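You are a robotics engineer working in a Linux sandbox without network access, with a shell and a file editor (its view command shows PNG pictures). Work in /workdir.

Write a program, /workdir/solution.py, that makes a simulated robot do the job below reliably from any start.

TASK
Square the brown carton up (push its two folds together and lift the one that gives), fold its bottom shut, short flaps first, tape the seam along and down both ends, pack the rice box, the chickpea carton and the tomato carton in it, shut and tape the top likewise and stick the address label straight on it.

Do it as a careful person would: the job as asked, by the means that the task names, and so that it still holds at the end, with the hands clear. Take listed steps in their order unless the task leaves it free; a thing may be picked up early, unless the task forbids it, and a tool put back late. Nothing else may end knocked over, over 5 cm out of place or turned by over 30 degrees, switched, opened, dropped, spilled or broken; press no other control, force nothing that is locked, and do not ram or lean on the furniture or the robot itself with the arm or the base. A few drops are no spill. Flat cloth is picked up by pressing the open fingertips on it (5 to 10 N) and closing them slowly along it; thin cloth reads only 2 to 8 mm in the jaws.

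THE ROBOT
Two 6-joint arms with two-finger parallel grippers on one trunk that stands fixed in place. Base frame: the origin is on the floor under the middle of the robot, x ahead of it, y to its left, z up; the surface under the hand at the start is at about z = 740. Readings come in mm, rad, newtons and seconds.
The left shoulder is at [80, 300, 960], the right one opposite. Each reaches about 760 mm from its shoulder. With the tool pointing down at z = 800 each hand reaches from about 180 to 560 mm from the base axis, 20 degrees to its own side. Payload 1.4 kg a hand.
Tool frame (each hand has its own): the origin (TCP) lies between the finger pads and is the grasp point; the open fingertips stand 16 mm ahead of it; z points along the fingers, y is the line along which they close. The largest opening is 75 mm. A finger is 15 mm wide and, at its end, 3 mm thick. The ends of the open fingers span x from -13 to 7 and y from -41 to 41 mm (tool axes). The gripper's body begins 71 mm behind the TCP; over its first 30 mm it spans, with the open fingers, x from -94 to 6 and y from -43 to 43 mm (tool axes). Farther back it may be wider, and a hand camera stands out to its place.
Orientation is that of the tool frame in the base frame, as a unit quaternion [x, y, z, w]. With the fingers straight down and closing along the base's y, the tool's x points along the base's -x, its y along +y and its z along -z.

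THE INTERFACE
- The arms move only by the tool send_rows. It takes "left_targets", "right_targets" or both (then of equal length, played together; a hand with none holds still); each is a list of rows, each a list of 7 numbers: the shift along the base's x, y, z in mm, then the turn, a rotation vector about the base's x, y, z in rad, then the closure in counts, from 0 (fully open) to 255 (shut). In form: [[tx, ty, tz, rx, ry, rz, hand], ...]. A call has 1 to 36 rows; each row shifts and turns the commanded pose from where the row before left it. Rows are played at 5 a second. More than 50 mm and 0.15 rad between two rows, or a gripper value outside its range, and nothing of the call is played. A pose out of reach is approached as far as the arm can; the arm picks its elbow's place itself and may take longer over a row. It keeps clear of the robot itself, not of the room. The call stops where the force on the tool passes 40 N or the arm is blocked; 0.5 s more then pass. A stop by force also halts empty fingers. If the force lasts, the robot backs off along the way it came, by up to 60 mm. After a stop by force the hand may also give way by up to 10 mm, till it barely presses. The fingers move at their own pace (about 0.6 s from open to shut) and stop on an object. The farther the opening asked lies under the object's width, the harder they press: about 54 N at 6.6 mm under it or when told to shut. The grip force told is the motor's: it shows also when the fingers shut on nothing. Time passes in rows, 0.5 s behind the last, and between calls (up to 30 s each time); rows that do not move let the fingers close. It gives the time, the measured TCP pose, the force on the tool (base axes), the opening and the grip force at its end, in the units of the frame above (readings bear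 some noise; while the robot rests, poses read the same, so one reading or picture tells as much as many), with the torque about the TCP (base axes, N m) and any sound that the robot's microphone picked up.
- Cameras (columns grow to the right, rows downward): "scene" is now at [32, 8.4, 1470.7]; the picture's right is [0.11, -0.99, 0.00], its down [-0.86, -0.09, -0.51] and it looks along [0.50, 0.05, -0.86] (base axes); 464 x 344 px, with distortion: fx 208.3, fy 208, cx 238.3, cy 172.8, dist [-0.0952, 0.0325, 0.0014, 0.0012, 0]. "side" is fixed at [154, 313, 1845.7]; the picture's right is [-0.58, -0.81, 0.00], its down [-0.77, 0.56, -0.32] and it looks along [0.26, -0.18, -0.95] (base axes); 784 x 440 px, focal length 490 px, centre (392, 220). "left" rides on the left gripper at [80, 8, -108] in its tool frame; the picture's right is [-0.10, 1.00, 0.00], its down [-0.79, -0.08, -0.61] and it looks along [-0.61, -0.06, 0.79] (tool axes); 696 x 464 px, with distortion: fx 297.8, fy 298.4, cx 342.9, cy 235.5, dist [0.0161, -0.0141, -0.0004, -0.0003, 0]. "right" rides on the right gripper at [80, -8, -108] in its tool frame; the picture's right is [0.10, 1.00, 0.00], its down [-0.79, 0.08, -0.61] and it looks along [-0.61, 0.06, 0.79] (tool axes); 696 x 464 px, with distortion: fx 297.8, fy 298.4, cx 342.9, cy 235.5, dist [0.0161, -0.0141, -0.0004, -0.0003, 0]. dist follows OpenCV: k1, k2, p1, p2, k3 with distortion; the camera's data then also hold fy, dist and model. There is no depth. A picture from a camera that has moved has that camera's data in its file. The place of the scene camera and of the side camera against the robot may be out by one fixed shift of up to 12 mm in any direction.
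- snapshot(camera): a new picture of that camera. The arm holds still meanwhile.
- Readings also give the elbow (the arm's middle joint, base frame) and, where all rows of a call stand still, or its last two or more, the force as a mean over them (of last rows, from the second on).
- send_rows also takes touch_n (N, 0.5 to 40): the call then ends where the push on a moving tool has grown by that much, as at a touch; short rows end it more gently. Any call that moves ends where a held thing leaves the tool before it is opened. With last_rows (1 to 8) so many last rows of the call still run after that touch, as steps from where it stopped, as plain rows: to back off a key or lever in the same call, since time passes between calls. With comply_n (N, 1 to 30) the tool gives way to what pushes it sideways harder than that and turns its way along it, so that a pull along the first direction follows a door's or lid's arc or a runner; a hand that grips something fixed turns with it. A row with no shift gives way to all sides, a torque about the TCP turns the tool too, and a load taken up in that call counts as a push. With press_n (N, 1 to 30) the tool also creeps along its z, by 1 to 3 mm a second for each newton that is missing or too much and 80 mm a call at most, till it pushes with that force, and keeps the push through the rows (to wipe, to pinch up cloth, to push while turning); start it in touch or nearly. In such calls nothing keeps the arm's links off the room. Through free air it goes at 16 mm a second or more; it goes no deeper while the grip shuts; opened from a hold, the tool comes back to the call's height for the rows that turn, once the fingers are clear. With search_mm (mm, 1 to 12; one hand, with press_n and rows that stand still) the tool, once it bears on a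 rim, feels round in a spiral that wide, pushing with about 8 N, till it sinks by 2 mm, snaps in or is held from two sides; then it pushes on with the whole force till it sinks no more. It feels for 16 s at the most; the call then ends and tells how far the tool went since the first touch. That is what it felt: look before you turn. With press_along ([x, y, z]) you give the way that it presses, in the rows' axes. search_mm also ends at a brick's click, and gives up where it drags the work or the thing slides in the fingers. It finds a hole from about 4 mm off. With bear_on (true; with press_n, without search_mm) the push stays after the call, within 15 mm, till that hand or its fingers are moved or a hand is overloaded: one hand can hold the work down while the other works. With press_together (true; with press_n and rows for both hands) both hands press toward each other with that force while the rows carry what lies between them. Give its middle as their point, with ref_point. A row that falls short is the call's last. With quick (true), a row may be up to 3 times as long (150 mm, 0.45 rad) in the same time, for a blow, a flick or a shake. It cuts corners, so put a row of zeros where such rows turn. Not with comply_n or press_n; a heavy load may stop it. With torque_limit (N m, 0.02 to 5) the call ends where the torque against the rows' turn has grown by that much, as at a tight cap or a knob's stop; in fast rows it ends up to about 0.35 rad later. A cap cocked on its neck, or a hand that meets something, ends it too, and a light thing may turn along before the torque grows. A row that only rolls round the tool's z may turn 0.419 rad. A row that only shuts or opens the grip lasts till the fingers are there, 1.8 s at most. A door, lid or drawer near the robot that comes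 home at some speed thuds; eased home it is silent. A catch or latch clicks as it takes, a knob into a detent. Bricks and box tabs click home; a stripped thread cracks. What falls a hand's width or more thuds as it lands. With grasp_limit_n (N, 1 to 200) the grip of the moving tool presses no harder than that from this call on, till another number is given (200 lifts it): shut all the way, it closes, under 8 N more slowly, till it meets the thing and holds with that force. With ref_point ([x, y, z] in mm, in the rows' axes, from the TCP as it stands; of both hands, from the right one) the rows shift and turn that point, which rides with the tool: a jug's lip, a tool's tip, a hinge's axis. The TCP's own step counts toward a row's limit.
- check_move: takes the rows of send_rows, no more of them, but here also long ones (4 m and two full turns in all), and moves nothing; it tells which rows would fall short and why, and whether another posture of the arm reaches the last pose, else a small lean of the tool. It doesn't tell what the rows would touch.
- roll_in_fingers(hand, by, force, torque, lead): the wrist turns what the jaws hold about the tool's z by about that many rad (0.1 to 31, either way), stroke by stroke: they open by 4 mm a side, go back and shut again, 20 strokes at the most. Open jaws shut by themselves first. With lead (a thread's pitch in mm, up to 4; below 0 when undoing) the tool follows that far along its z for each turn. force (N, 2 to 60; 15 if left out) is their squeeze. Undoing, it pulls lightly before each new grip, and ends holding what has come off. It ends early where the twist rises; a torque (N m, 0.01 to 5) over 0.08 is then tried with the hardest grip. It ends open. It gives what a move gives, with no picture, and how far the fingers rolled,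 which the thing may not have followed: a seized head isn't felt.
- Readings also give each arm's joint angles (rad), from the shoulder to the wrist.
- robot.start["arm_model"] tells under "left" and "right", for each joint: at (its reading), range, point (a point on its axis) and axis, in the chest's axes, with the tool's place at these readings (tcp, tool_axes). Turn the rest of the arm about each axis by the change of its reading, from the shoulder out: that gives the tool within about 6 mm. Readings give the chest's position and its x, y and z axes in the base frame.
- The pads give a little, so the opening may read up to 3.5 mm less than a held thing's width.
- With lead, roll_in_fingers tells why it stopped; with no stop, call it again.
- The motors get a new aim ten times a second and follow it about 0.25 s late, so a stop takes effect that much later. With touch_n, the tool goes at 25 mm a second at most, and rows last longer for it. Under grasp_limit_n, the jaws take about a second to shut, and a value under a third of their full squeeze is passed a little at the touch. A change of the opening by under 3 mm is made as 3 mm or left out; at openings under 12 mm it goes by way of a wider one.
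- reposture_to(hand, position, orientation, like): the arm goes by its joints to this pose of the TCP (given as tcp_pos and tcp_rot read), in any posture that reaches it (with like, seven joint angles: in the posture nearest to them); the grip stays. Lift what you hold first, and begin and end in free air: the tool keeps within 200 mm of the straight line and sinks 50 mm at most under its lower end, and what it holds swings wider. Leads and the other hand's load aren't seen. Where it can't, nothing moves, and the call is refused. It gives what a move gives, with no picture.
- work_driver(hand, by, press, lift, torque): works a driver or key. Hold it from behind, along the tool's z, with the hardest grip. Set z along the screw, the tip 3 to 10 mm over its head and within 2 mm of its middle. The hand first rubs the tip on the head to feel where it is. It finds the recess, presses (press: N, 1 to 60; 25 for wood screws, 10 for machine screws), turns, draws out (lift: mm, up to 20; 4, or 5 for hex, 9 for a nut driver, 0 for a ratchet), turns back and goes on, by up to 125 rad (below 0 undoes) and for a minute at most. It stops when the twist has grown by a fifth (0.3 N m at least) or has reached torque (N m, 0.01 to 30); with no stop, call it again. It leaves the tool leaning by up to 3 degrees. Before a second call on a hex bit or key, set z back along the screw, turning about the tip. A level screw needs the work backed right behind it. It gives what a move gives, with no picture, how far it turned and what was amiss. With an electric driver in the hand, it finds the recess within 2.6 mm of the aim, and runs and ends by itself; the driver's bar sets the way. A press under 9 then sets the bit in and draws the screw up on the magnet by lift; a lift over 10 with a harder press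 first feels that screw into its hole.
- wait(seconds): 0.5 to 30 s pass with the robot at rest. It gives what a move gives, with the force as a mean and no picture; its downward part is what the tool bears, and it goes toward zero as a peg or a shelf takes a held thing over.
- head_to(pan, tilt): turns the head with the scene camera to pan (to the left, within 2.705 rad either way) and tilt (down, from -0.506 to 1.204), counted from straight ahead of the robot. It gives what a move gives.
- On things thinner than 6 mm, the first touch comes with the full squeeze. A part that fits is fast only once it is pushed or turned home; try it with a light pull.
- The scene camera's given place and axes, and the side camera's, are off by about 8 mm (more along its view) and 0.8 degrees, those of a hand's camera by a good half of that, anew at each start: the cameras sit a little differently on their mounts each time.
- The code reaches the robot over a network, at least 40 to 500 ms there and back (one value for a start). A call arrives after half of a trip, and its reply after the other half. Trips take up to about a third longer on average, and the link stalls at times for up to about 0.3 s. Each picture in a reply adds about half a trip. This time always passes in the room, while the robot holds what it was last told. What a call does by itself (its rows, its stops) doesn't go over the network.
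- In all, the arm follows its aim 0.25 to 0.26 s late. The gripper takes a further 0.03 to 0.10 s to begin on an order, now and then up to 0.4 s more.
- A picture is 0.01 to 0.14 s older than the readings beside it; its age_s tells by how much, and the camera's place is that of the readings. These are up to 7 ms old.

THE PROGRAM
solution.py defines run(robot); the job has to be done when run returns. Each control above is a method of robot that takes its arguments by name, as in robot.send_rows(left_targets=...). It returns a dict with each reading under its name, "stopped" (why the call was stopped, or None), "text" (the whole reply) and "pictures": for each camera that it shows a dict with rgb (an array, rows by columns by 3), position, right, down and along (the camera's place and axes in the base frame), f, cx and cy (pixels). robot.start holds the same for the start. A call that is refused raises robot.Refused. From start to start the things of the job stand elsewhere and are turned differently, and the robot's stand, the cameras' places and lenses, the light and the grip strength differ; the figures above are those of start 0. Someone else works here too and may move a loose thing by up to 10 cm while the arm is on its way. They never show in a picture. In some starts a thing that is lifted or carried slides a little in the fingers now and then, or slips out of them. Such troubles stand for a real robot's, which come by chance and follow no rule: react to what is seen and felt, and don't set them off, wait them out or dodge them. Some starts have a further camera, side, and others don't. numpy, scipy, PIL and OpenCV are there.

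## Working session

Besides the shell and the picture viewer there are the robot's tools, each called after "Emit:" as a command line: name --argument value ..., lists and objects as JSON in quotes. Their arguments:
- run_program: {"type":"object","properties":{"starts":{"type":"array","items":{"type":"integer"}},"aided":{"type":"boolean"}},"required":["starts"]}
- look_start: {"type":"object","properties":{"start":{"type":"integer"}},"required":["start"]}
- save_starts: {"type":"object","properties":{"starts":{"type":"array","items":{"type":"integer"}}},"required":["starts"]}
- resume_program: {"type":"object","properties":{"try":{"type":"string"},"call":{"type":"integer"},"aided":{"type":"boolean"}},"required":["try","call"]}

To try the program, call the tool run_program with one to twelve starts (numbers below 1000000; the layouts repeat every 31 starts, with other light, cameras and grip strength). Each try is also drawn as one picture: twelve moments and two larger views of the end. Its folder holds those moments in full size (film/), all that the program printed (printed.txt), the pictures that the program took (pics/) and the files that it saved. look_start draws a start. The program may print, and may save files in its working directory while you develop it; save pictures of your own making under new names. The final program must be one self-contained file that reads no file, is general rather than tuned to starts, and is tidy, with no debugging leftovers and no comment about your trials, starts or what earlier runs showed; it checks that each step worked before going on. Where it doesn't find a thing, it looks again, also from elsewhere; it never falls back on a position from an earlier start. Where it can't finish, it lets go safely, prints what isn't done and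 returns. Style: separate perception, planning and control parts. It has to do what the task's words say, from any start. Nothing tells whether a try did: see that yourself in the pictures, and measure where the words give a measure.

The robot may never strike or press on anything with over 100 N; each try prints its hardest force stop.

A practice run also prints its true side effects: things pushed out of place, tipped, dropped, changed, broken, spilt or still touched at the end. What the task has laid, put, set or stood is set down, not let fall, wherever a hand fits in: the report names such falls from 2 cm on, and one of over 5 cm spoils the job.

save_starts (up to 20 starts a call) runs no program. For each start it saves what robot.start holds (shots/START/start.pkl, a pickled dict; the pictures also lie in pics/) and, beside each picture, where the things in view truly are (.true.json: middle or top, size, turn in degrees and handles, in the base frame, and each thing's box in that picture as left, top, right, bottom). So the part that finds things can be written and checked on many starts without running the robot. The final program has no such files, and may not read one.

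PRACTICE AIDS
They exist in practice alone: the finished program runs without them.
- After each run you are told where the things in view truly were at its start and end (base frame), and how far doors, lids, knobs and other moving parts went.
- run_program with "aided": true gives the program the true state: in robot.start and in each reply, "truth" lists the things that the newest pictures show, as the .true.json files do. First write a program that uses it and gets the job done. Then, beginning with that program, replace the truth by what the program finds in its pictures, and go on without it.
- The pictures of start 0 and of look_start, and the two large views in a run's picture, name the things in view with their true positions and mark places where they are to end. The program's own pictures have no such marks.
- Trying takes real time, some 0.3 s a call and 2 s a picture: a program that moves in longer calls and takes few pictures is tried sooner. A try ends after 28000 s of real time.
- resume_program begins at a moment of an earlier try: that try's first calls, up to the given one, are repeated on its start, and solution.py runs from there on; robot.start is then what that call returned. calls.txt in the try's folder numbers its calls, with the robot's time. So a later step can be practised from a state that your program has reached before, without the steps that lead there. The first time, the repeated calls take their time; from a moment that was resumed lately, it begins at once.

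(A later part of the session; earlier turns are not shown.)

```bash
cd /workdir && cat src/15_plans.py | sed -n 1,330p
```

```text
# ---------------------------------------------------------------- planning: grasps, places and paths

def fitness(hand, poses, opening, boxes, held=NOTHING):
    """1 for poses well within reach and clear of the boxes, 0 or less for those that are not."""
    margin = reach(hand, poses) / 0.2
    if margin <= 0:
        return margin
    return min(1.0, margin, clearance(spheres_at(hand, poses, opening, held), boxes) / 25)


class Plan:
    """fit: the lowest score among the choices made; the plan can be played if that is above zero.
    A plan for the carton has paths for both hands, which begin in free air with the fingers at its opening."""
    fit, opening = 1.0, 0.0

    def choose(self, candidates, score):
        top, choice = max(((score(c), c) for c in candidates), key=lambda pair: pair[0])
        self.fit = min(self.fit, top)
        return choice

    def checked(self):
        print('    plan', type(self).__name__, round(self.fit, 2))  # DEV
        if self.fit <= 0:
            raise Failure("no way found for " + type(self).__name__.lower())
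        return self


def fittest(plans, enough=0.7):
    """The first plan that fits well, or else the best."""
    tried = []
    for plan in plans:
        if plan.fit >= enough:
            return plan
        tried.append(plan)
    return max(tried, key=lambda plan: plan.fit)


def between(start, goal, k):
    """The carton on its way from one place to another."""
    return start.but(xy=start.centre + (goal.centre - start.centre) * k, psi=start.psi + (goal.psi - start.psi) * k)


def leaning(hand, point, lean):
    """A tool orientation that points down, leaning away from the arm's shoulder."""
    return turn(EZ, heading(point - ARM[hand].base)) @ turn(EY, -lean) @ frame(-EZ, EY)


def along_seam(hand, carton, tilt, lean):
    """A tool that comes from its own end of the carton, tilted from upright, with the camera outward."""
    outward = carton.left * SIDE[hand]
    return turn(carton.left, -lean) @ frame_zx(-EZ - outward * np.tan(np.radians(tilt)), outward)


def pressed(pose, force):
    """A waypoint at which the fingertips push down."""
    return pose[0], pose[1], [(-EZ * force, TIP)]


# ---- things in one hand

def grasp_from_above(point, lean, yaw=0):
    """A tool pose in a lying thing's frame that closes across the thing's y; with no yaw the camera is towards -x."""
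    return np.array(point, float), turn(EZ, yaw) @ turn(EY, -lean) @ frame(-EZ, EY)


TAPING_GRASP = grasp_from_above((-45, -17, -5), 0, 180)


def grasps_of(room, name):
    if name == GUN:
        return [grasp_from_above((-80, -17, -3), lean) for lean in (10, 20, 30, 0)] + [TAPING_GRASP]
    return [grasp_from_above((0, 0, room.sizes[name][2] / 2 - 12), lean, yaw) for lean in (5, 15, 25, 35) for yaw in (0, 180)]


def grasp_fitness(room, name, pose, grasp):
    tool = compose(pose, grasp)
    others = room.boxes(name, "table") if room.carton_in_way else room.boxes(name, "table", "carton")
    return fitness(HAND_FOR[name], [tool, raised(tool, 60)], 75, others)


def best_fitness(room, name, pose, grasps):
    return max(grasp_fitness(room, name, pose, grasp) for grasp in grasps)


class Taking(Plan):
    def __init__(self, room, name, grasp):
        self.grasp, self.fit = grasp, grasp_fitness(room, name, room.poses[name], grasp)


class Moving(Plan):
    """A grasp that serves both where a thing is and where it is to go."""

    def __init__(self, room, name, place):
        self.place = place
        self.grasp = self.choose(grasps_of(room, name), lambda g: min(
            grasp_fitness(room, name, pose, g) for pose in (room.poses[name], place)))


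def working_grasps(room, name):
    """The grasps by which a thing can do its part."""
    if name == GUN:
        return [TAPING_GRASP]
    upright = room.imagined(Carton((450, 0), 90, tip=270, shut=1, short=Carton.SPREAD))
    return [option[1] for option in Packing.options(upright, name) if option[0] > 0.65]


def parking(room, name, working, keep_clear, for_now=False):
    """The move to the nearest place that is clear of some spheres and where a working grasp is easy, or for now any."""
    now, hand, others = room.poses[name], HAND_FOR[name], room.boxes(name, "table")
    taking = best_fitness(room, name, now, grasps_of(room, name))
    if taking <= 0.05:
        raise Failure("the %s is out of reach" % name)
    places = [(vec(x, SIDE[hand] * y, now[0][2]), turn(EZ, yaw)) for x in range(280, 660, 20) for y in range(240, 740, 20)
              for yaw in range(-180, 180, 15)]
    places.sort(key=lambda p: np.linalg.norm(p[0] - now[0]) + 30 * np.linalg.norm(p[1] - now[1]))
    makeshift = [(0.3, grasps_of(room, name), 25), (0.15, grasps_of(room, name), 14)]
    for least, wanted, gap in [(0.7, working, 25), (0.3, working, 25)] + makeshift * for_now:
        for place in places:
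            parts = [part.moved(place) for part in room.parts(name)]
            if parts[len(parts) // 2].corners()[:, 0].min() < room.edge + 10:
                continue
            grasps = [g for g in wanted if reach(hand, [compose(place, g)]) > 0.2 * least]
            if not grasps or clearance(keep_clear, parts) < gap or clearance(room.spheres(name, place), others) < gap + 10:
                continue
            if best_fitness(room, name, place, grasps) > least:
                plan = Moving(room, name, place)
                if plan.fit > min(least, taking) / 2:
                    return plan
    raise Failure("no free place for the " + name)


class Fetching(Plan):
    """Fingertips pressed on top of a thing slide it to where it can be grasped, by a wanted grasp if that can be."""
    PUSH, PULL = 12.0, 7.0

    def __init__(self, room, name, wanted):
        hand, (p, R), part = HAND_FOR[name], room.poses[name], room.parts(name)[name == GUN]
        top, others = p + R @ (part.centre + EZ * part.half[2]), room.boxes(name, "table")
        lying = room.spheres(name, (p, R))

        def worth(shift):
            gap = clearance(lying + np.append(shift, 0) * vec(0.4, 0.7, 1)[:, None, None], others)
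            if gap < min(10, clearance(lying, others)) or top[0] + shift[0] < room.edge + 90:
                return -1.0
            return min(0.7, gap / 60 + 0.3, max(best_fitness(room, name, (p + shift, R), wanted), best_fitness(
                room, name, (p + shift, R), grasps_of(room, name)) / 2)) - np.linalg.norm(shift) / 2000

        def path(choice):
            tool = leaning(hand, top, choice[0]) @ turn(EZ, choice[1])
            return [tool_at(tool, top + shift * k) for k in (0, 0.2, 0.6, 1.1)]

        shift = self.choose([turn(EZ, a) @ EX * d for a in range(90, 271, 15) for d in range(60, 320, 30)], worth)
        self.pull = unit(shift) * self.PULL - EZ * self.PUSH
        self.path = path(self.choose(itertools.product(range(0, 60, 5), (-90, 0, 90)), lambda c: min(0.6, fitness(
            hand, path(c) + [raised(path(c)[0], 50)], 0, others)) - c[0] / 300 + abs(c[1]) / 9000))


# ---- opening the carton

class Dragging(Plan):
    """Two fingertips pressed on the flat carton slide it over the table; it stays behind them a little."""
    LAG = 12.0

    def __init__(self, room, goal):
        way = [between(room.carton, goal, k) for k in np.linspace(0, 1 + self.LAG / room.carton.distance(goal), 6)]
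        boxes, self.paths = room.boxes("table", "carton"), {}
        for hand, spots in (("left", (70, 95, 40)), ("right", (-240, -265, -200))):
            def path(choice):
                points = [c.point(choice[0], -choice[1], TABLE + 12) for c in way]
                poses = [tool_at(leaning(hand, p, choice[2]), p) for p in points]
                return [raised(poses[0], 50)] + poses + [raised(poses[-1], 60)]

            self.paths[hand] = path(self.choose(itertools.product(spots, (0, 20, 35), (5, 12, 20)),
                                                lambda c: fitness(hand, path(c), 0, boxes) - c[2] / 200))


class Squaring(Plan):
    """Fingertip paths that raise the flat carton: the left tip at the fold that stays down, the right at the other."""
    OUTSIDE, BEYOND = 25.0, 139.0

    def __init__(self, room):
        self.carton = room.carton
        boxes = room.boxes("table", "carton")

        def score(hand, **choice):
            vars(self).update(choice)
            return fitness(hand, self.sweep(hand), 0, boxes)

        self.lean = self.choose((15, 20, 8), lambda c: score("left", lean=c))
        self.swing = self.choose(range(0, 60, 5), lambda c: score("right", swing=c))
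        self.paths = {hand: self.sweep(hand) for hand in HANDS}

    def tool(self, hand, tilt):
        c = self.carton
        R = turn(c.ahead, -SIDE[hand] * tilt)
        R = R @ turn(c.left, -self.lean) if hand == "left" else turn(EZ, -self.swing) @ R
        return R @ frame(-EZ, c.left)

    def spoke(self, angle):
        """The direction of the end walls when the carton is open by that angle."""
        return EZ * np.sin(np.radians(angle)) - self.carton.left * np.cos(np.radians(angle))

    def fold(self, hand, angle):
        c = self.carton
        low = c.point(c.LENGTH / 2, 0, TABLE)
        return low if hand == "left" else low - c.left * c.LENGTH + self.spoke(angle) * c.WIDTH + EZ * c.BOARD

    def at(self, hand, angle):
        tilts = (36, 36, 45, 45) if hand == "left" else (45, 55, 55, 45)
        return tool_at(self.tool(hand, np.interp(angle, (0, 30, 90, 120), tilts)), self.fold(hand, angle))

    def outside(self, hand):
        """Where a fingertip comes down to the table."""
        point = self.fold(hand, 0) + self.carton.left * SIDE[hand] * self.OUTSIDE
        return tool_at(self.at(hand, 0)[1], vec(point[0], point[1], TABLE))

    def squeezing(self, hand, drift, angle, force):
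        """A waypoint at which the fingertips push the folds together. drift: where the fold was felt, less where it was seen."""
        line = unit(self.fold("left", angle) - self.fold("right", angle))
        p, R = self.at(hand, angle)
        if hand == "left":
            return p + drift, R, [(-line * vec(1, 1, 0) * force - EZ * (2 + 0.15 * force), TIP)]
        return p + drift - EZ * min(angle, 6), R, [(line * force, TIP)]

    def span(self, angle):
        return np.linalg.norm(self.fold("left", angle) - self.fold("right", angle))

    def bending(self, drift, angle, force, back=0.0):
        """A waypoint at which the right fingertips alone bend the walls past square, so that they stay square."""
        p, R = self.at("right", angle)
        return p + drift + self.spoke(angle) * back, R, [(-(self.spoke(angle) + EZ) / 2 * force, TIP)]

    def sweep(self, hand):
        return [raised(self.outside(hand), 60), self.outside(hand)] + \
               [self.at(hand, a) for a in (0, 30, 60, 90) + (() if hand == "left" else (self.BEYOND,))]


# ---- the carton between both hands

class Clamping(Plan):
    """A way of holding the carton between both hands by its end walls, and the poses of the line between them."""
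    OUTSIDE = 26.0

    def follow(self, start, goal, spot, marks):
        """Takes a spot (y, z) of the carton through marks: the share of the travel, the height and the hands' turn."""
        first, last = (c.centre + c.axes @ vec(0, *spot) - EZ * TABLE for c in (start, goal))

        def pose(share, height, angle):
            return (vec(*(first + (last - first) * share)[:2], TABLE + height),
                    turn(EZ, start.psi + (goal.psi - start.psi) * min(share, 1)) @ turn(EX, angle))

        marks = np.array([(0, first[2], 0), *marks, (1, last[2], marks[-1][2])])
        travel = start.distance(start.but(xy=start.centre + last - first, psi=goal.psi))
        counts = [int(np.ceil(step.max() / 14)) or 6 for step in np.abs(np.diff(marks, axis=0)) * vec(travel, 1, 2.5)]
        self.goal, self.overhang, self.ends = goal, start.overhang(150), (pose(*marks[0]), pose(*marks[-1]))
        self.way = [pose(*mark) for a, b, n in zip(marks, marks[1:], counts) for mark in np.linspace(a, b, n + 1)[1:]][:-1]

    @property
    def paths(self):
        return {hand: [self.at(hand, self.ends[0], gap) for gap in (self.gap(hand) + 12, 8)] for hand in HANDS}

    def at(self, hand, pose, outside=0.0):
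        return compose(pose, tool_at(self.tools[hand], EX * SIDE[hand] * (Carton.END + outside)))

    def gap(self, hand):
        return self.OUTSIDE + self.overhang * (hand == "right")

    def sweep(self, hand):
        return [self.at(hand, pose) for pose in self.way[::3]] + \
               [self.at(hand, self.ends[0], self.gap(hand)), self.at(hand, self.ends[1], self.OUTSIDE)]

    def spheres(self):
        return np.vstack([spheres_at(hand, self.sweep(hand), self.opening).reshape(-1, 4) for hand in HANDS])


class Standing(Clamping):
    """Open fingers, flat on the end walls, square the limp carton and stand it bottom up if it is not so already."""
    opening, force, SPLAY = 60.0, 10.0, 14.0

    def __init__(self, room, goal):
        start, boxes, self.tools = room.carton, room.boxes("carton"), {}

        def score(choice):
            back, spot = turn(EX, choice[0] + start.tip) @ EZ, vec(0, 0, choice[1])
            cartons = [start.but(tip=tip) for tip in range(start.tip, 91, 15)]
            self.follow(start, goal, spot[1:], [(k, (c.centre + c.axes @ spot)[2] - TABLE + 20, c.tip - start.tip)
                                                for k, c in zip(np.linspace(0, 1, len(cartons)), cartons)])
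            for h in HANDS:
                self.tools[h] = frame_zx(-SIDE[h] * EX + back * np.tan(np.radians(self.SPLAY)), -back)
            return min(fitness(h, self.sweep(h), self.opening, boxes) for h in HANDS) - choice[1] / 400

        score(self.choose(itertools.product(range(85, 125, 5), (0, 20, 40)), score))


class Carrying(Clamping):
    """Closed fingertips carry the carton, or let it swing a quarter turn, by a spot from which it hangs as it is to rest."""
    SPOTS = {0: (0, 15), 90: (16, 0), 180: (-13, -30), 270: (-10, 0), 360: (-13, 30)}
    TUMBLES = {(90, 180): ((0, -60), [(0.1, 165, 20), (0.35, 200, 45), (0.45, 217, 55), (0.8, 192, 55), (1.2, 176, 55)]),
               (180, 270): ((-36, 30), [(1, 100, 35), (1, 126, 60), (1, 126, 60)]),
               (360, 270): ((-36, -30), [(1, 100, -35), (1, 126, -60), (1, 126, -60)])}

    def __init__(self, room, goal):
        start, boxes, self.tools = room.carton, room.boxes("carton"), {}
        self.force = 7.5 if all(name in room.poses for name in ITEMS) else 10.0
        spot = self.SPOTS[start.tip]
        height = (start.centre + start.axes @ vec(0, *spot))[2] - TABLE + (2 if start.tip == 0 else 14)
        self.follow(start, goal, *self.TUMBLES.get((start.tip, goal.tip), (spot, [(0, height, 0), (1, height, 0)])))
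        for hand in HANDS:
            def score(choice):
                lean, swing = choice
                self.tools[hand] = turn(EZ, swing) @ turn(EX, -lean) @ frame(-EZ - EX * SIDE[hand] * np.tan(np.radians(50)), EX)
                return fitness(hand, self.sweep(hand), 0, boxes) - abs(lean - 30) / 1000 - abs(swing) / 200

            swings = (0, -20, 20) if abs(start.psi - goal.psi) > 20 else (0,)
            score(self.choose(itertools.product(range(-20, 110, 10), swings), score))


class Workplace(Plan):
    """A place where the flat carton can be squared and stood up, and the spheres that have to be free for that."""
    PLACES = [((x, y), psi) for y, psi in ((0, 90), (25, 95), (55, 100), (-20, 90)) for x in (472, 455, 440, 420, 400, 380)]
    ZONE = Box((480, -70, TABLE + 22), (300, 540, 44)).spheres()  # stays free for the squared carton

    def __init__(self, room, xy, psi):
        side = self.side = Carton(xy, psi, skew=18)
        self.flat = side.but(xy=side.centre - side.left * Squaring.OUTSIDE, flat=True)
        self.standing = Carton((min(xy[0], max(435, room.edge + 92)), xy[1]), psi, tip=90)
        room = room.imagined(room.carton, GUN, *ITEMS)
        plans = Squaring(room.imagined(self.flat)), Standing(room.imagined(side), self.standing)
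```

```bash
cd /workdir && cat src/15_plans.py | sed -n 330,630p
```

```text
        plans = Squaring(room.imagined(self.flat)), Standing(room.imagined(side), self.standing)
        lane = np.vstack([between(room.carton, self.flat, k).box.spheres() for k in (0, 0.5, 1)])
        feeder = [part.moved(room.poses[FEEDER]) for part in FEEDER_PARTS]
        self.fit = min(plans[0].fit, 1.3 * plans[1].fit, Creasing(room.imagined(self.standing), (-22, 90, 170)).fit,
                       clearance(lane, feeder) / 15 + 0.5, (xy[0] - room.edge - 70) / 20)
        sweeps = [spheres_at(hand, plans[0].sweep(hand), 0).reshape(-1, 4) for hand in HANDS] + [plans[1].spheres()]
        self.keep_clear = np.vstack([self.ZONE, lane, np.vstack(sweeps) + vec(0, 0, 0, 10)])


class Turning(Plan):
    """Where the carton stands bottom up, lies on its side and stands upright when it is turned over in two quarters."""
    PLACES = [(x, y) for y in (0, -30, -60, -90) for x in (455, 475, 435, 495, 515, 535)]

    def __init__(self, room, xy):
        x, y = xy
        self.side = room.carton.but(xy=xy, psi=90, tip=180)
        self.first = self.side.but(xy=(max(x - 45, room.edge + 80), y), tip=90)
        self.upright = self.side.but(xy=(x - 15, y), tip=270)
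        self.fit = (x - room.edge - 140) / 20
        for start, goal in ((self.first, self.side), (self.side, self.upright), (room.carton, self.first)):
            if self.fit > 0:
                self.fit = min(self.fit, Carrying(room.imagined(start), goal).fit)


# ---- flaps

def short_flap_path(hand, carton, angles, across=0.0):
    """A closed fingertip takes a short flap through these angles."""
    return [tool_at(along_seam(hand, carton, np.interp(angle, (40, 100, 145, 175, 186), (60, 40, 22, 4, -5)), 10 - across / 5),
                    carton.on_short_flap(SIDE[hand], angle, across, 60)) for angle in angles]


class Creasing(Plan):
    """Closed fingertips fold both short flaps in, from the first angle to the last."""
    HOME = (170, 186)  # folded right against the wall, a flap springs back to level

    def __init__(self, room, angles, right_across=0.0):
        self.paths = {"left": short_flap_path("left", room.carton, angles),
                      "right": short_flap_path("right", room.carton, angles, right_across)}
        self.fit = min(fitness(hand, self.paths[hand], 0, room.boxes("carton")) for hand in HANDS)


class Spreading(Plan):
    """Closed fingertips bend both short flaps outward."""

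    def __init__(self, room):
        c, self.carton, self.paths = room.carton, room.carton, {}
        for hand in HANDS:
            R = turn(c.ahead, -SIDE[hand] * 12) @ turn(c.left, -18) @ frame(-EZ, c.left)
            poses = [tool_at(R, c.on_short_flap(SIDE[hand], angle, 0, 62)) for angle in np.linspace(30, -80, 8)]
            self.paths[hand] = [raised(poses[0], 55)] + poses
        self.fit = min(fitness(hand, self.paths[hand], 0, room.boxes("carton")) for hand in HANDS)


class Bending(Plan):
    """The left fingers pinch the end of the near (away = -1) or far (away = 1) long flap and turn it about its hinge.
    Pushed instead, an upright flap would tip the light carton over."""
    opening, ANGLES, DEPTH, OUT = 56.0, (0, 25, 50, 76), 24.0, 58.0

    def __init__(self, room, away):
        self.carton, self.away, boxes = room.carton, away, room.boxes("carton")

        def score(choice):
            self.tilt, self.roll = choice
            return fitness("left", [self.at(a) for a in self.ANGLES] + [self.at(0, 55), self.at(Carton.BENT, 55)],
                           self.opening, boxes) - self.tilt / 300 + self.roll / 50

        score(self.choose(itertools.product((0, 10, 20, 30), (1, -1)), score))
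        self.paths = {"left": [self.at(0, 55), self.at(0)]}

    def at(self, angle, back=0.0):
        c = self.carton
        point = c.on_long_flap(self.away, angle, c.LENGTH / 2 - self.DEPTH + back, self.OUT)
        inward = unit(c.on_long_flap(self.away, angle, 0, 0) - c.on_long_flap(self.away, angle, 0, 1))
        return tool_at(frame_zx(inward * np.tan(np.radians(self.tilt)) - c.left, inward * self.roll), point)


class Folding(Plan):
    """The closed left fingertips push a long flap from an angle on till it is shut."""
    FORCE = 4.5

    def __init__(self, room, away, first=36, along=80, holding=None):
        """holding: where the right hand holds a short flap down meanwhile."""
        c = self.carton = room.carton
        self.away, self.angles = away, np.arange(first, 91, 18)
        points = [c.on_long_flap(away, a, along, np.interp(a, (0, 36, 90), (64, 62, 54))) for a in self.angles]
        points = [points[0] - unit(self.push(first)) * gap for gap in (45, 22)] + points + [points[-1] + EZ * 75]
        boxes, opposite = room.boxes("carton"), c.long_flap(-away, c.long[away < 0])

        def path(choice):
            R = along_seam("left", c, choice[0], 0) @ turn(EX, -choice[1]) @ turn(EZ, choice[2])
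            return [tool_at(R, point) for point in points]

        def score(choice):
            poses = path(choice)
            margin = reach("left", poses) / 0.3
            if margin <= 0:
                return margin
            s = spheres_at("left", poses, 0)
            palm = s[:, 2 * len(FINGER):]
            gaps = [clearance(s, boxes), clearance(s[2:], [opposite]), clearance(palm, [c.body()]),
                    *[clearance(palm[k], [c.long_flap(away, a)]) for k, a in enumerate(self.angles, 2)]]
            if holding:
                gaps.append(gap_between(s[:6], spheres_at("right", [holding], 0)).min() / 2)
            return min(1.0, margin, min(gaps) / 25) - 0.3 + 0.3 * poses[0][1][:, 2] @ unit(self.push((first + 90) / 2))

        poses = path(self.choose(itertools.product((15, 30, 45, 58), (-15, 0, 15, 30, 45), (-90, -45, 0, 45, 90)), score))
        self.paths = {"left": poses[:2]}
        self.arc = [pose + ([(self.push(a), TIP)],) for a, pose in zip(self.angles, poses[2:])]

    def push(self, angle):
        return (-self.carton.ahead * self.away * np.cos(np.radians(angle)) - EZ * np.sin(np.radians(angle))) * self.FORCE

    def against(self, pose, force):
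        """Waypoints at which the right fingertips, bearing down at a pose, take up the push."""
        return [pose + ([(-self.push(a) * vec(1, 1, 0) - EZ * force, TIP)],) for a in self.angles]


def long_flap_fit(room, away):
    """How well a long flap can be bent and then pushed shut where the carton stands."""
    bent = room.imagined(room.carton.but(long=(Carton.FOLDED, Carton.BENT)))
    return min(Bending(room, away).fit, 1.5 * Folding(bent, away).fit)


class Closing(Plan):
    """A place where both long flaps can be shut and taped."""

    def __init__(self, room):
        self.carton = room.carton
        self.fit = min(long_flap_fit(room, -1), long_flap_fit(room, 1))
        if self.fit > 0:
            self.fit = min(self.fit, Taping(room).fit)


# ---- packing

class Packing(Plan):
    """An item's way over a spread short flap and down to its place near the right end, where the left flap misses it."""
    PLACES = {RICE: (1, 0), CHICKPEA: (-1, 0), TOMATO: (0, 42)}  # the side of the carton, and the height of what lies below
    ALONG, ACROSS, TILT = -33.0, 42.0, 13.0

    def __init__(self, room, name):
        _, self.grasp, *self.choice = self.choose(
            self.options(room, name), lambda o: min(o[0], grasp_fitness(room, name, room.poses[name], o[1])))

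    @classmethod
    def options(cls, room, name):
        """For each grasp: its score in the carton, the grasp, the same with the item's ends not told apart, and a pitch."""
        for lean, back in itertools.product((8, 14, 20, 26), (-15, 0, 12)):
            grasp = grasp_from_above((-back, 0, room.sizes[name][2] / 2 - 11), lean)
            fit, pitch = max((cls.inside(room, name, grasp, pitch) - pitch / 1000, pitch) for pitch in (0, 10, 20, 30))
            yield from ((fit, turned(grasp, yaw), grasp, pitch) for yaw in (0, 180))

    @classmethod
    def way(cls, room, name, grasp, pitch):
        """The tool's poses; near a wall the item tilts so that the hand stays clear."""
        c, side, (away, floor) = room.carton, SIDE[HAND_FOR[name]], cls.PLACES[name]
        poses, over = [], 180 - floor
        for along, across, height, nose in ((side * 190, 0, over, pitch), (side * 50, 0, over - 15, pitch),
                                            (cls.ALONG, 0.5, 70, pitch / 2), (cls.ALONG, 1, 45, 0), (cls.ALONG, 1, 0, 0)):
            R = turn(c.left, -cls.TILT * across * away) @ turn(EZ, heading(-side * c.left)) @ turn(EY, -nose)
            low = np.min(room.parts(name)[0].corners() @ R[2])
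            poses.append(compose((c.point(along, across * away * cls.ACROSS, TABLE + 2 * c.BOARD + floor + height - low), R), grasp))
        return poses

    @classmethod
    def inside(cls, room, name, grasp, pitch):
        hand, way = HAND_FOR[name], cls.way(room, name, grasp, pitch)
        spheres, shell = spheres_at(hand, way, 56), room.carton.shell()
        gaps = clearance(spheres[:3], shell), clearance(spheres[3:], shell[1:3] + shell[4:])
        return min(1.0, reach(hand, way) / 0.25, min(gaps) / 15)


class Filling(Plan):
    """A place where the upright carton can be packed and shut."""
    PLACES = [((x, 0), 90) for x in (420, 435, 450, 470)]

    def __init__(self, room):
        c = self.carton = room.carton
        spread = room.imagined(c.but(short=c.SPREAD))
        self.fit = min(Spreading(room).fit, long_flap_fit(room, 1),
                       *[max(option[0] for option in Packing.options(spread, name)) - 0.1 for name in ITEMS])


def turned(pose, yaw):
    return compose((np.zeros(3), turn(EZ, yaw)), pose)


# ---- tape and label

class Taping(Plan):
    """The gun's roller goes up the right wall, along the seam and down the left wall; the left hand steadies the carton."""
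    WALL, TAIL, FIRST_NOSE = Carton.END + ROLLER_RADIUS, 60.0, -18.0
    PLACES = [((462, -112), 95.5), ((480, -100), 98), ((490, -90), 100)]
    ROLLER_IN_TOOL = compose(inverse(TAPING_GRASP), (ROLLER, np.eye(3)))[0]
    USUAL_OFFSET = (0.0, 0.0, 10.0)  # where the readings put the roller less where it is: along, across, up

    def __init__(self, room):
        self.room, self.carton = room, room.carton
        self.offset = vec(*self.USUAL_OFFSET)
        self.gun = room.spheres(GUN, inverse(TAPING_GRASP))
        self.ahead = self.choose((0, 30, 60, 90), lambda c: min(1, reach("right", [self.beside(-35, c)]) / 0.15) - c / 1000)
        self.level, self.hold = self.beyond_gun()
        self.stops = [(-40, 0), (-40, 58), (15, 58), (62, (58 + self.level) / 2), (Carton.END - 14, self.level)]  # along, nose
        first = [self.at(-self.WALL - 20, height, self.FIRST_NOSE) for height in (-self.TAIL, 25)]
        top = [self.at(along, ROLLER_RADIUS, nose) for along, nose in self.stops]
        self.fit = min(self.fit, fitness("right", first + top, 24, room.boxes("carton", GUN), self.gun),
                       reach("left", [self.on_seam(80, 56), self.on_seam(0, 40)]) / 0.2)

    def at(self, along, height, nose, press=(0, 0)):
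        """A waypoint by the roller's place, the nose's angle from straight down, and the push to the left and down."""
        c = self.carton
        u = -EZ * np.cos(np.radians(nose)) - c.left * np.sin(np.radians(nose))
        R = np.column_stack([u, np.cross(-c.ahead, u), -c.ahead])
        gun = tool_at(R, c.point(*(vec(along, 0, c.rim + height) + self.offset)), ROLLER)
        return compose(gun, TAPING_GRASP) + ([(c.left * press[0] - EZ * press[1], self.ROLLER_IN_TOOL)],)

    def beside(self, height, ahead=None):
        """The waypoint with the roller at a height over the table, to the right of the carton."""
        p, R, _ = self.at(-self.WALL - 75, TABLE + ROLLER_RADIUS + height - self.carton.rim, self.FIRST_NOSE)
        return p + self.carton.ahead * (self.ahead if ahead is None else ahead), R

    def roller(self, tool):
        """Where the roller is at a pose of the tool: along, across, up."""
        return self.carton.offsets(tool[0] + tool[1] @ self.ROLLER_IN_TOOL) - self.offset

    def off(self, tool):
        """The tool's pose with the gun drawn away from the carton, wherever it was."""
        along, _, height = self.roller(tool)
        return tool[0] + self.carton.left * (40 * np.sign(along) if height < 0 else -30) + EZ * 110, tool[1]

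    def on_seam(self, height, tilt):
        """The open left fingers, one on each long flap."""
        c = self.carton
        return tool_at(along_seam("left", c, tilt, 0), c.point(50, 0, c.rim + height))

    def beyond_gun(self):
        """The nose's angle at the last corner, and the left fingertips on the far flap with the arm passing over the gun."""
        c, guns = self.carton, {}
        for level in (100, 94, 88, 82, 76):
            last = [self.at(Carton.END - 10, 25, level), self.at(self.WALL + 10, -10, level - 4),
                    self.at(self.WALL + 10, -self.TAIL, level - 16)]
            guns[level] = (spheres_at("right", last, 24, self.gun),
                           fitness("right", last, 24, self.room.boxes("carton", GUN), self.gun))

        def pose(along, swing, lean, roll):
            point = c.point(along, 55, c.rim)
            return tool_at(turn(EZ, swing) @ leaning("left", point, lean) @ turn(EZ, roll), point)

        def score(choice):
            (gun, fit), hold = guns[choice[0]], pose(*choice[1:])
            fit = min(fit, reach("left", [hold, raised(hold, 35)]) / 0.25)
            if fit <= 0:
                return fit
            s = spheres_at("left", [hold], 0)[0]
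            return min(fit, clearance(s[2 * len(FINGER):], [c.body()]) / 20, (gap_between(s, gun).min() - 10) / 45)

        choice = self.choose(itertools.product(guns, (-40, -10, 20), (-20, 0), (25, 32, 39, 46), (45, 90)), score)
        self.choice = choice  # DEV
        return choice[0], pose(*choice[1:])


class Labelling(Plan):
    """The left hand pinches the label's free end and lays it on the near half of the top; the right one presses it down."""
    ACROSS, PITCH, DEPTH = -36.0, 30.0, 15.0

    def __init__(self, room):
        c = self.carton = room.carton
        self.place = c.point(0, self.ACROSS, c.rim), turn(EZ, heading(-c.ahead))

        def score(choice):
            self.pitch, self.roll = choice
            taking = [self.taking(room.poses[FEEDER], *at) for at in ((0, 0), (0, 70), (60, 30))]
            return min(fitness("left", taking, 30, room.boxes(FEEDER)),
                       fitness("left", [self.laying(5), self.laying(90)], 0, room.boxes("carton"))) - self.pitch / 300

        score(self.choose(itertools.product((10, 20, 30, 40), (1, -1)), score))

    def pinch(self, pitch):
        """The left tool in the label's frame."""
        return tool_at(turn(EX, -pitch) @ frame(EY, EZ * self.roll), EY * (self.DEPTH - LABEL[1] / 2))

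    def taking(self, label, back=0.0, height=0.0):
        p, R = compose(label, self.pinch(self.pitch))
        return p - label[1][:, 1] * back + EZ * height, R

    def laying(self, height, back=0.0):
        p, R = compose(self.place, self.pinch(self.PITCH))
        return p + EZ * height + self.carton.left * back, R

    def pressing(self, along, across):
        c = self.carton
        return tool_at(along_seam("right", c, 30, 10), c.point(along, self.ACROSS + across, c.rim))


REST = {h: (vec(230, SIDE[h] * 520, 990), turn(EZ, SIDE[h] * 50) @ frame(vec(0.3, 0, -1), EY)) for h in HANDS}
```

```bash
cd /workdir && cat src/12_things.py
```

```text
# ---------------------------------------------------------------- planning: the things of the job

RICE, CHICKPEA, TOMATO, GUN, FEEDER = "rice box", "chickpea carton", "tomato carton", "tape gun", "label feeder"
ITEMS = {RICE: (135, 56, 40), CHICKPEA: (125, 56, 42), TOMATO: (95, 54, 38)}
HAND_FOR = {RICE: "left", CHICKPEA: "left", TOMATO: "right", GUN: "right"}

# The gun's frame, as it lies: x to its nose, z up, the origin in the middle of its outline.
GUN_PARTS = [Box((-89, -17, 0), (128, 26, 36)), Box((36, 7.5, 0), (104, 104, 58)), Box((112, -30, 0), (82, 62, 58))]
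GUN_HEIGHT, GUN_WEIGHT, GUN_MASS_CENTRE = 29.0, 4.4, vec(20, 0, 0)
ROLLER, ROLLER_RADIUS = vec(141.5, -50.5, 0), 12.0

# The feeder in the frame of the label that lies on it: y away from the label's free end.
LABEL = (76.0, 114.0)
FEEDER_HEIGHT = 75.0
FEEDER_PARTS = [Box((0, 26, -37.5), (120, 118, 75)), Box((0, 0, 0), LABEL + (3,))]


class Carton:
    """The carton's measures and where it is. Its frame: x along the seams, y from its top to its bottom."""
    LENGTH, WIDTH, BOARD, FLAP = 240.0, 170.0, 3.5, 85.0
    SHORT_HINGE, LONG_HINGE, END = 47.0, 50.5, 123.5

    SPREAD, CREASED, BENT, FOLDED = -38.0, 92.0, 40.0, 50.0  # the angles to which flaps spring back

    def __init__(self, xy, psi, tip=0, flat=False, shut=0, short=0.0, long=(0.0, 0.0), skew=0.0):
        """psi: heading of its x. tip: 0, 180 or 360 on a side, 90 bottom up, 270 upright. shut: how many ends are taped.
        short, long: how far the upper flaps are folded in, of the long ones the near one first.
        skew: how far the end walls are out of square, as they can be till a flap is folded."""
        self.psi, self.tip, self.flat, self.shut, self.short, self.long = psi, tip, flat, shut, short, long
        self.limp = not (flat or shut or short)
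        self.skew = skew * self.limp
        self.folded, self.open = min(long) > 0, (tip, shut) in ((90, 0), (270, 1))
        self.left = turn(EZ, psi)[:, 0]
        self.ahead = np.cross(self.left, EZ)
        self.axes = turn(EZ, psi) @ turn(EX, tip)
        flaps = [self.BOARD / 2 if shut > k else 68.0 if self.folded and shut == k else self.FLAP for k in (0, 1)]
        bottom, top = self.LONG_HINGE + vec(*flaps)
        if flat:
            self.local = Box((-self.WIDTH / 2, 0, 0), (self.LENGTH + self.WIDTH, bottom + top, 14))
        else:
            self.local = Box((0, (bottom - top) / 2, 0),
                             (self.LENGTH + 2 * self.BOARD, bottom + top, self.WIDTH + 2 * self.BOARD))
        self.centre = vec(xy[0], xy[1], TABLE - np.min(self.local.corners() @ self.axes[2]))
        self.pose = self.centre, self.axes
        self.box = self.local.moved(self.pose)
        self.rim = self.centre[2] + self.LONG_HINGE + self.BOARD / 2  # the upper face when it stands shut

    def but(self, **changes):
        return Carton(**{**dict(xy=self.centre, psi=self.psi, tip=self.tip, flat=self.flat, shut=self.shut,
                                short=self.short, long=self.long, skew=self.skew), **changes})

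    def taped(self):
        return self.but(shut=1 if self.tip == 90 else 2, short=0.0, long=(0.0, 0.0))

    def untaped(self):
        return self.but(shut=0 if self.tip == 90 else 1, short=self.CREASED, long=(self.FOLDED,) * 2)

    def other_ways_up(self):
        return [self.but(tip=tip) for tip in ((90, 180, 270, 360) if self.shut else (0, 90)) if tip != self.tip]

    def with_long_flap(self, away, angle):
        return self.but(long=(self.long[0], angle) if away > 0 else (angle, self.long[1]))

    def distance(self, other):
        """How far a corner lies at most from that of the carton in another place."""
        return np.linalg.norm(self.box.corners() - other.box.corners(), axis=1).max()

    def point(self, left, ahead, height):
        """A point by its offsets from the carton's middle and its height in the base frame."""
        return self.centre * vec(1, 1, 0) + self.left * left + self.ahead * ahead + EZ * height

    def offsets(self, point):
        """How far a point lies to the left of the middle of the upper face, ahead of it and over it."""
        d = point - self.point(0, 0, self.rim)
        return vec(d @ self.left, d @ self.ahead, d[2])

    def parts(self):
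        overhang = Box(self.box.centre - self.left * self.overhang(self.WIDTH), 2 * self.box.half, self.box.axes)
        return [self.box] + [overhang] * (self.tip == 0) + [self.short_flap(side, self.short) for side in (1, -1) if self.short < 0]

    def overhang(self, height):
        """How far it leans out to the right at a height, while it lies on its side."""
        return max(height * np.sin(np.radians(self.skew)), 0.0) * (self.tip == 0)

    def solids(self):
        """The corners of its convex parts."""
        if self.flat:
            return [Box(self.point(-self.WIDTH / 2, 0, TABLE + 4), (2 * self.local.half[0] + 3, 2 * self.local.half[1], 8), self.psi).corners()]
        if self.open and not self.limp:
            flaps = [self.short_flap(side, self.short) for side in (1, -1)] + list(map(self.long_flap, (-1, 1), self.long))
            return [part.corners() for part in [self.body()] + flaps]
        corners = self.local.corners()
        corners = corners + (corners[:, 2:] + self.local.half[2] * (self.tip == 0)) * (turn(EY, -self.skew) @ EZ - EZ)
        return [corners @ self.axes.T + self.centre]

    def body(self):
        """All of the standing carton that is below its upper flaps."""
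        height = self.rim - TABLE
        return Box(self.point(0, 0, TABLE + height / 2), 2 * self.local.half * vec(1, 0, 0) + vec(0, self.WIDTH + 7, height), self.psi)

    def inside(self):
        return Box(self.point(0, 0, TABLE + 30), (self.LENGTH, self.WIDTH, 50), self.psi)

    def on_long_flap(self, away, angle, along, out):
        """A point of the upper far (away = 1) or near (away = -1) long flap when that is folded in by the angle."""
        up = EZ * np.cos(np.radians(angle)) - self.ahead * away * np.sin(np.radians(angle))
        return self.point(along, away * self.WIDTH / 2, self.rim - self.BOARD / 2) + up * out

    def on_short_flap(self, side, angle, across, out):
        """A point of the upper left (side = 1) or right (side = -1) short flap when that is folded in by the angle."""
        up = EZ * np.cos(np.radians(angle)) - self.left * side * np.sin(np.radians(angle))
        return self.point(side * self.LENGTH / 2, across, self.rim - 1.5 * self.BOARD) + up * out

    def short_flap(self, side, angle):
        return Box(self.on_short_flap(side, angle, 0, self.FLAP / 2), (self.BOARD, self.WIDTH, self.FLAP),
                   turn(self.ahead, side * angle) @ turn(EZ, self.psi))

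    def shell(self):
        """The walls and the flaps of the open carton."""
        height = 2 * self.LONG_HINGE
        return [part for k in (1, -1) for part in (
            Box(self.point(0, k * (self.WIDTH + self.BOARD) / 2, self.centre[2] + self.FLAP / 2),
                (self.LENGTH, self.BOARD, height + self.FLAP), self.psi),
            Box(self.point(k * (self.LENGTH + self.BOARD) / 2, 0, self.centre[2]), (self.BOARD, self.WIDTH, height), self.psi),
            self.short_flap(k, self.short))]

    def long_flap(self, away, angle):
        return Box(self.on_long_flap(away, angle, 0, self.FLAP / 2), (self.LENGTH, self.BOARD, self.FLAP),
                   turn(self.left, -away * angle) @ turn(EZ, self.psi))


class Room:
    """Where everything is believed to be."""
    FIXED = [Box((800, 0, TABLE - 100), (1200, 2400, 200)), Box((0, 0, 850), (320, 830, 84)),
             Box((0, 0, 1200), (70, 70, 700)), Box((60, 300, 930), (110, 110, 130)), Box((60, -300, 930), (110, 110, 130))]

    def __init__(self):
        self.poses = {}
        self.sizes = dict(ITEMS)  # length, width and height as each item lies
        self.carton = None
        self.edge = 250.0  # the table's front

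    def imagined(self, carton, *without):
        """The room as it would be with that carton and without the named things."""
        room = copy.copy(self)
        room.carton, room.poses = carton, {name: pose for name, pose in self.poses.items() if name not in without}
        return room

    @property
    def carton_in_way(self):
        return self.carton is not None and not self.carton.flat

    def parts(self, name):
        return {GUN: GUN_PARTS, FEEDER: FEEDER_PARTS}.get(name) or [Box((0, 0, 0), self.sizes[name])]

    def boxes(self, *without):
        """The obstacles but for the named ones."""
        found = [part.moved(pose) for name, pose in self.poses.items() if name not in without for part in self.parts(name)]
        if "carton" not in without:
            found += self.carton.parts() if self.carton else [Box((600, 0, TABLE), (800, 1600, 160))]
        back = Box((self.edge + 600, -50, TABLE + 200), (400, 560, 400))
        return found + [back] + self.FIXED[("table" in without):]

    def lay_on_side(self, name):
        length, width, height = self.sizes[name]
        self.sizes[name], self.poses[name] = (length, height, width), raised(self.poses[name], (width - height) / 2)

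    def spheres(self, name, pose):
        return np.vstack([part.moved(pose).spheres() for part in self.parts(name)])
```

```bash
cd /workdir && cat dev.py | sed -n 1,140p; grep -nE "MARK|!!!|NO RIP|SLIP|taped|label|share" runs/075_start157/log.txt | head -40
```

```text
# ---- development hooks
import pickle, os, sys
np.set_printoptions(precision=1, suppress=True, linewidth=200)
DEV = dict(n=0, truth={}, last_truth={}, log=[])
_LOG = None
_print = print
def print(*a, **k):
    global _LOG
    if _LOG is None: _LOG = open('log.txt', 'w')
    _print(*a, **k, file=_LOG, flush=True)
def _trace(s, part):
    DEV['n'] += 1
    o = s.read
    extra = [l for l in o['text'].split('\n') if not l.startswith(('stops so far', 'clock', 'left_', 'right_', 'chest', 'head pan')) and 'joints allow' not in l]
    out = '%3d t%5.1f' % (DEV['n'], o['clock'])
    for h in part:
        p, R = s.pose(h)
        out += ' | %s %s e%s r%s F%s o%.1f' % (h[0], np.round(s.aim[h][0]).astype(int), p - s.aim[h][0], np.round(np.degrees(rotvec(R @ s.aim[h][1].T))).astype(int), np.round(s.force(h)).astype(int), s.opening(h))
    print(out.replace('  ', ' ').replace('[ ', '['), _short(' ; '.join(extra))[:300])
    DEV['log'].append((DEV['n'], {k: v for k, v in o.items() if k not in ('pictures', 'text')}, dict(s.aim), dict(s.closure)))
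    if not DRY: pickle.dump(DEV['log'], open('reads.pkl', 'wb'))
def _seen(s, camera, reply):
    DEV['n'] += 1
    for t in reply.get('truth', []) or []:
        DEV['truth'][t['name']] = t
    DEV['last_truth'] = {t['name']: t for t in reply.get('truth', []) or []}
    pic = reply['pictures'][camera]
    if DRY: return
    cv2.imwrite('p%03d_%s.jpg' % (DEV['n'], camera), pic['rgb'][:, :, ::-1] if camera in ('scene', 'side') else pic['rgb'][::-1, ::-1, ::-1], [1, 92])
    pickle.dump(dict(pic=pic, truth=DEV['last_truth'], tag=DEV.pop('tag', {}), room=room_state(s.room), held=dict(s.held), read={k: v for k, v in s.read.items() if k not in ('pictures', 'text', 'arm_model')}), open('p%03d_%s.pkl' % (DEV['n'], camera), 'wb'))
    print('%3d picture %s' % (DEV['n'], camera))
Hands.trace = _trace
Hands.seen = _seen
def _tilt(s, part):
    if DEV.get('tilts') and not DRY and abs(part[-1][1][2, 1]) > 0.02:
        s.picture('scene'); T = DEV['last_truth']; out = []
        for w in ('front', 'back'):
            a, b = (T.get('brown carton %s %s flap' % (w, e)) for e in ('top', 'bottom'))
            if a and b: d = np.array(b['pivot']) - a['pivot']; out.append(round(np.degrees(np.arctan2(d[2], -d[0]))))
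        print('     tilt', out, 'h', round(part[-1][0][2] - TABLE), 'turn', round(np.degrees(np.arcsin(part[-1][1][2, 1]))), angles(T))
Hands.tilt = _tilt
def _short(t):
    import re
    t = re.sub(r'stopped in row (\d+) \((\w)\w+ hand\): the force on the tool changed by as much.*?tool got', r'TOUCH\1\2', t)
    t = t.replace(' (the readings are from after the stop); the commanded pose is now the measured one', '').replace('the force on the tool passed its limit at', 'FORCE')
    return t.replace(' hand out of reach, approached as far as the arm can', ' OUT').replace(' (1 is at the shoulder)', '')
DRY = 'dry' in os.getcwd()
if DRY: Strip.correct = lambda *a: 0; Hands.span = lambda s: 250; Job.arrived = lambda *a: None; Hands.bear = lambda s, h, p, f: s.go(h, p); Hands.heard = lambda s: 'rip'; Squaring.span = lambda *a: 0
LOCAL = {'': ('centre', (0, 0, -86.75)), ' back wall': ('centre', (0, 0, 86.75)), ' left wall': ('centre', (121.75, 0, 0)), ' right wall': ('centre', (-121.75, 0, 0))}
for _e, _k in ((' top flap', -1), (' bottom flap', 1)):
    LOCAL.update({' front' + _e: ('pivot', (0, 50.5 * _k, -86.75)), ' back' + _e: ('pivot', (0, 50.5 * _k, 86.75)), ' left' + _e: ('pivot', (121.75, 47 * _k, 0)), ' right' + _e: ('pivot', (-121.75, 47 * _k, 0))})
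def true_carton(T, c):
    """the carton c moved to where the truth has it; and the worst misfit"""
    pairs = []
    for n, (key, loc) in LOCAL.items():
        t = T.get('brown carton' + n)
        if t is None: continue
        loc = np.array(loc, float)
        if c.flat:
            k = (loc[2] + 86.75) / 173.5; loc = vec(np.clip(loc[0], -120, 120) - 170 * k, loc[1], 0)
        pairs.append((loc, np.array(t[key])))
        if 'front' in n or 'back' in n:
            if 'flap' in n: a = np.array(t['axis']); a = a * np.sign(a @ c.left); pairs += [(loc + EX * k, np.array(t[key]) + a * k) for k in (-120, 120)]
    if len(pairs) < 2: return None, 0
    A = np.array([turn(EX, c.tip) @ a for a, b in pairs]); B = np.array([b for a, b in pairs])
    a, b = A - A.mean(0), B - B.mean(0)
    psi = np.degrees(np.arctan2(np.sum(a[:, 0] * b[:, 1] - a[:, 1] * b[:, 0]), np.sum(a[:, :2] * b[:, :2])))
    R = turn(EZ, psi); new = c.but(xy=B.mean(0) - R @ A.mean(0), psi=psi)
    return new, np.abs(new.centre + A @ R.T - B).max()
def angles(T):
    return ' '.join('%s=%d' % (''.join(w[0] for w in n.split()[2:]), t['now']) for n, t in sorted(T.items()) if 'now' in t)
EDGES = np.array([(545,368,235),(552,356,228),(528,469,284),(583,406,332),(570,358,288),(659,227,276),(680,339,320),(583,266,280),(649,341,324),(689,317,300),(538,325,228),(592,394,268),(608,245,296),(734,218,378),(542,345,276),(584,454,284),(577,229,228),(618,220,270),(504,272,288),(570,258,272),(658,221,268),(635,267,268),(674,339,336),(639,257,304),(606,314,270),(520,308,240),(564,332,232),(571,268,276),(669,275,328),(620,358,328),(629,171,284)])
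TNAME = {GUN: 'red tape gun', FEEDER: 'address label'}
def _count(s): DEV['n'] += 1
def _told(s, name, x, *a):
    t = DEV['last_truth'].get(TNAME.get(name, name)); err = ''
    if t: err = 'ERR %s %d' % (vec(x[0], x[1], x[3]) - t['centre'], wrap(x[2] - t['yaw'], 180 if name in ITEMS else 360))
    print('   saw', name[:4], np.round(x[:3]).astype(int), [round(float(v), 2) for v in a if np.isscalar(v)], err)
def _told_carton(s, c, x, score, mean, found):
    DEV['fits'] = DEV.get('fits', []) + [(c, x, score, mean, found)]
def _report(s, kind, result):
    T = DEV['last_truth']; fits = DEV.pop('fits', []); c = fits[result][0] if kind == 'C' and result is not None else max(fits, key=lambda f: f[2])[0]
    new, miss = true_carton(T, c) if T else (None, 0)
    print('   %s=%s tip %d' % (kind, result, c.tip), c.centre[:2], '%.1f' % c.psi, 'skew %d' % c.skew if c.skew else '', c.long if max(c.long) else '', ' '.join('(%d %.2f %.2f)' % f[2:] for f in fits),
          'ERR %s %.1f miss %d' % ((c.centre - new.centre)[:2], c.psi - new.psi, miss) if new else '', angles(T))
    return result
_find_carton, _carton_moved = Eyes.find_carton, Eyes.carton_moved
Eyes.find_carton = lambda s, *a: _report(s, 'C', _find_carton(s, *a))
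Eyes.carton_moved = lambda s: _report(s, 'moved', _carton_moved(s))
def _told_roller(s, carton, place, contrast):
    T = DEV['last_truth']; tr = true_roller(s.hands, carton, T) if T else None; new = true_carton(T, carton)[0] if T else None
    print('     ROLLER seen', carton.offsets(place), round(float(contrast), 2), 'true', tr, 'carton off', new and carton.offsets(new.centre)[:2], new and round(new.psi - carton.psi, 1))
def _peek(s):
    s.scene(); T = DEV['last_truth']
    if T:
        new, miss = true_carton(T, s.room.carton)
        print('   peek', new and s.room.carton.offsets(new.centre)[:2], new and round(new.psi - s.room.carton.psi, 1), 'tilt', T.get('brown carton', {}).get('tilt'), angles(T))
Eyes.count, Eyes.told, Eyes.told_carton, Eyes.told_roller, Eyes.peek = _count, _told, _told_carton, _told_roller, _peek
class DryEyes:
    def __init__(s, H, room): s.H, s.room, s.mounts, s.labelled = H, room, {}, False
    def check_hand(s, hand): pass
    def survey(s):
        T = {t['name']: t for t in s.H.robot.start['truth']}; room = s.room
        for n in list(ITEMS) + [GUN, FEEDER]: t = T[TNAME.get(n, n)]; room.poses[n] = np.array(t['centre']), turn(EZ, t['yaw'])
        room.carton = true_carton(T, Carton((0, 0), 90, flat=True))[0]
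        room.edge = float(min(EDGES, key=lambda e: np.linalg.norm(room.poses[FEEDER][0][:2] - e[:2]))[2])
        print('   edge', room.edge)
    def find(s, n): pass
    def on_table(s, n): return True
    def close_up(s, hand, n):
        s.H.robot.width = 0 if n == FEEDER else 2 * s.room.parts(n)[0].half[1] - 1
        return s.room.poses[n]
    def share(s, hand, colour, solid): return 0.2
    def find_carton(s, *states):
        if states: s.room.carton = states[0]
        return 0
    def carton_moved(s): return False
    def find_roller(s, *a): return None
    def taped_share(s): return 1.0
    def find_label(s):
        was, s.labelled = s.labelled, True
        return 1 if was else None
    def peek(s): pass
def true_roller(H, c, T):
    g = compose(H.pose('right'), inverse(TAPING_GRASP)); t = T.get('red tape gun')
    if not t or 'handles' not in t: return None
    d = unit(np.array(t['handles'][0]) - t['centre']); d0 = unit(g[1] @ vec(-93.2, -17.6, 0)); Rt = Rot.from_rotvec(np.cross(d0, d)).as_matrix() @ g[1]
    return (true_carton(T, c)[0] or c).offsets(np.array(t['centre']) + Rt @ ROLLER)
def roller(strip, plan):
    if not DRY: print('     roller', plan.roller(strip.hands.pose('right')), 'off', plan.offset)
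if DRY: Eyes = DryEyes
def room_state(room):
    return dict(vars(room), carton=room.carton and {k: getattr(room.carton, k) for k in ('centre', 'psi', 'tip', 'flat', 'shut', 'short', 'long', 'skew')})
def load_room(room, st):
    vars(room).update(st); c = st['carton'] and dict(st['carton'])
    if c: c['tip'] = int(c['tip'])
    room.carton = c and Carton(c.pop('centre'), **c)
    return room
1:=== MARK 0 step 0 find the things t 0
16:=== MARK 6 step 1 make room t 9
57:=== MARK 34 step 2 square the carton t 62
107:=== MARK 68 step 3 stand it bottom up t 133
128:=== MARK 82 step 4 fold the short bottom flaps t 160
148:=== MARK 96 step 5 fold the long bottom flaps t 196
227:=== MARK 152 step 6 tape the bottom t 322
361:   taped 1.0
362:=== MARK 234 step 7 turn the carton over t 496
423:=== MARK 273 step 8 spread the short top flaps t 562
436:=== MARK 281 step 9 pack the rice box t 584
462:   share rice box 0.074
464:=== MARK 300 step 10 pack the chickpea carton t 621
490:   share chickpea carton 0.115
492:=== MARK 319 step 11 pack the tomato carton t 657
518:   share tomato carton 0.219
520:=== MARK 338 step 12 shut the top t 690
581:=== MARK 382 step 13 tape the top t 787
695:!!! Failure('the tape has parted')
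698:!!! 2598, in exp
```

```bash
cd /workdir && cat lg.sh ov.sh; awk '/MARK 13/,0' runs/075_start157/log.txt | cut -c1-210 | tail -90
```

```text
#!/bin/bash
d=$(ls -d /workdir/runs/${1:-}* | tail -1); grep -v "picture" $d/log.txt | cut -c1-${2:-230}
#!/bin/bash
# overview of a run's log: ov.sh 056_start95 [from-step [to-step]]
d=$(ls -d /workdir/runs/$1* | head -1)
awk -v a=${2:-0} -v b=${3:-99} '/^=== MARK/{k=$5} k>=a&&k<=b' $d/log.txt | grep -v -E "picture|^ *[0-9]+ t *[0-9]|roller|^  File|^    [a-z~^]*[ ~^]*$" | sed -E 's/ +/ /g; s/=== MARK/\n#/; s/(bbf|fbf|lbf|rbf|btf|ftf|ltf|rtf)=-?[0-2]\b ?//g; s/bw=[0-9]+ ?//; s/ carton tip/C/; s/ tilt 0//; s/ plan / /' | tr '\n' '|' | sed 's/||#/\n#/g' | cut -c1-${4:-700}; echo
```

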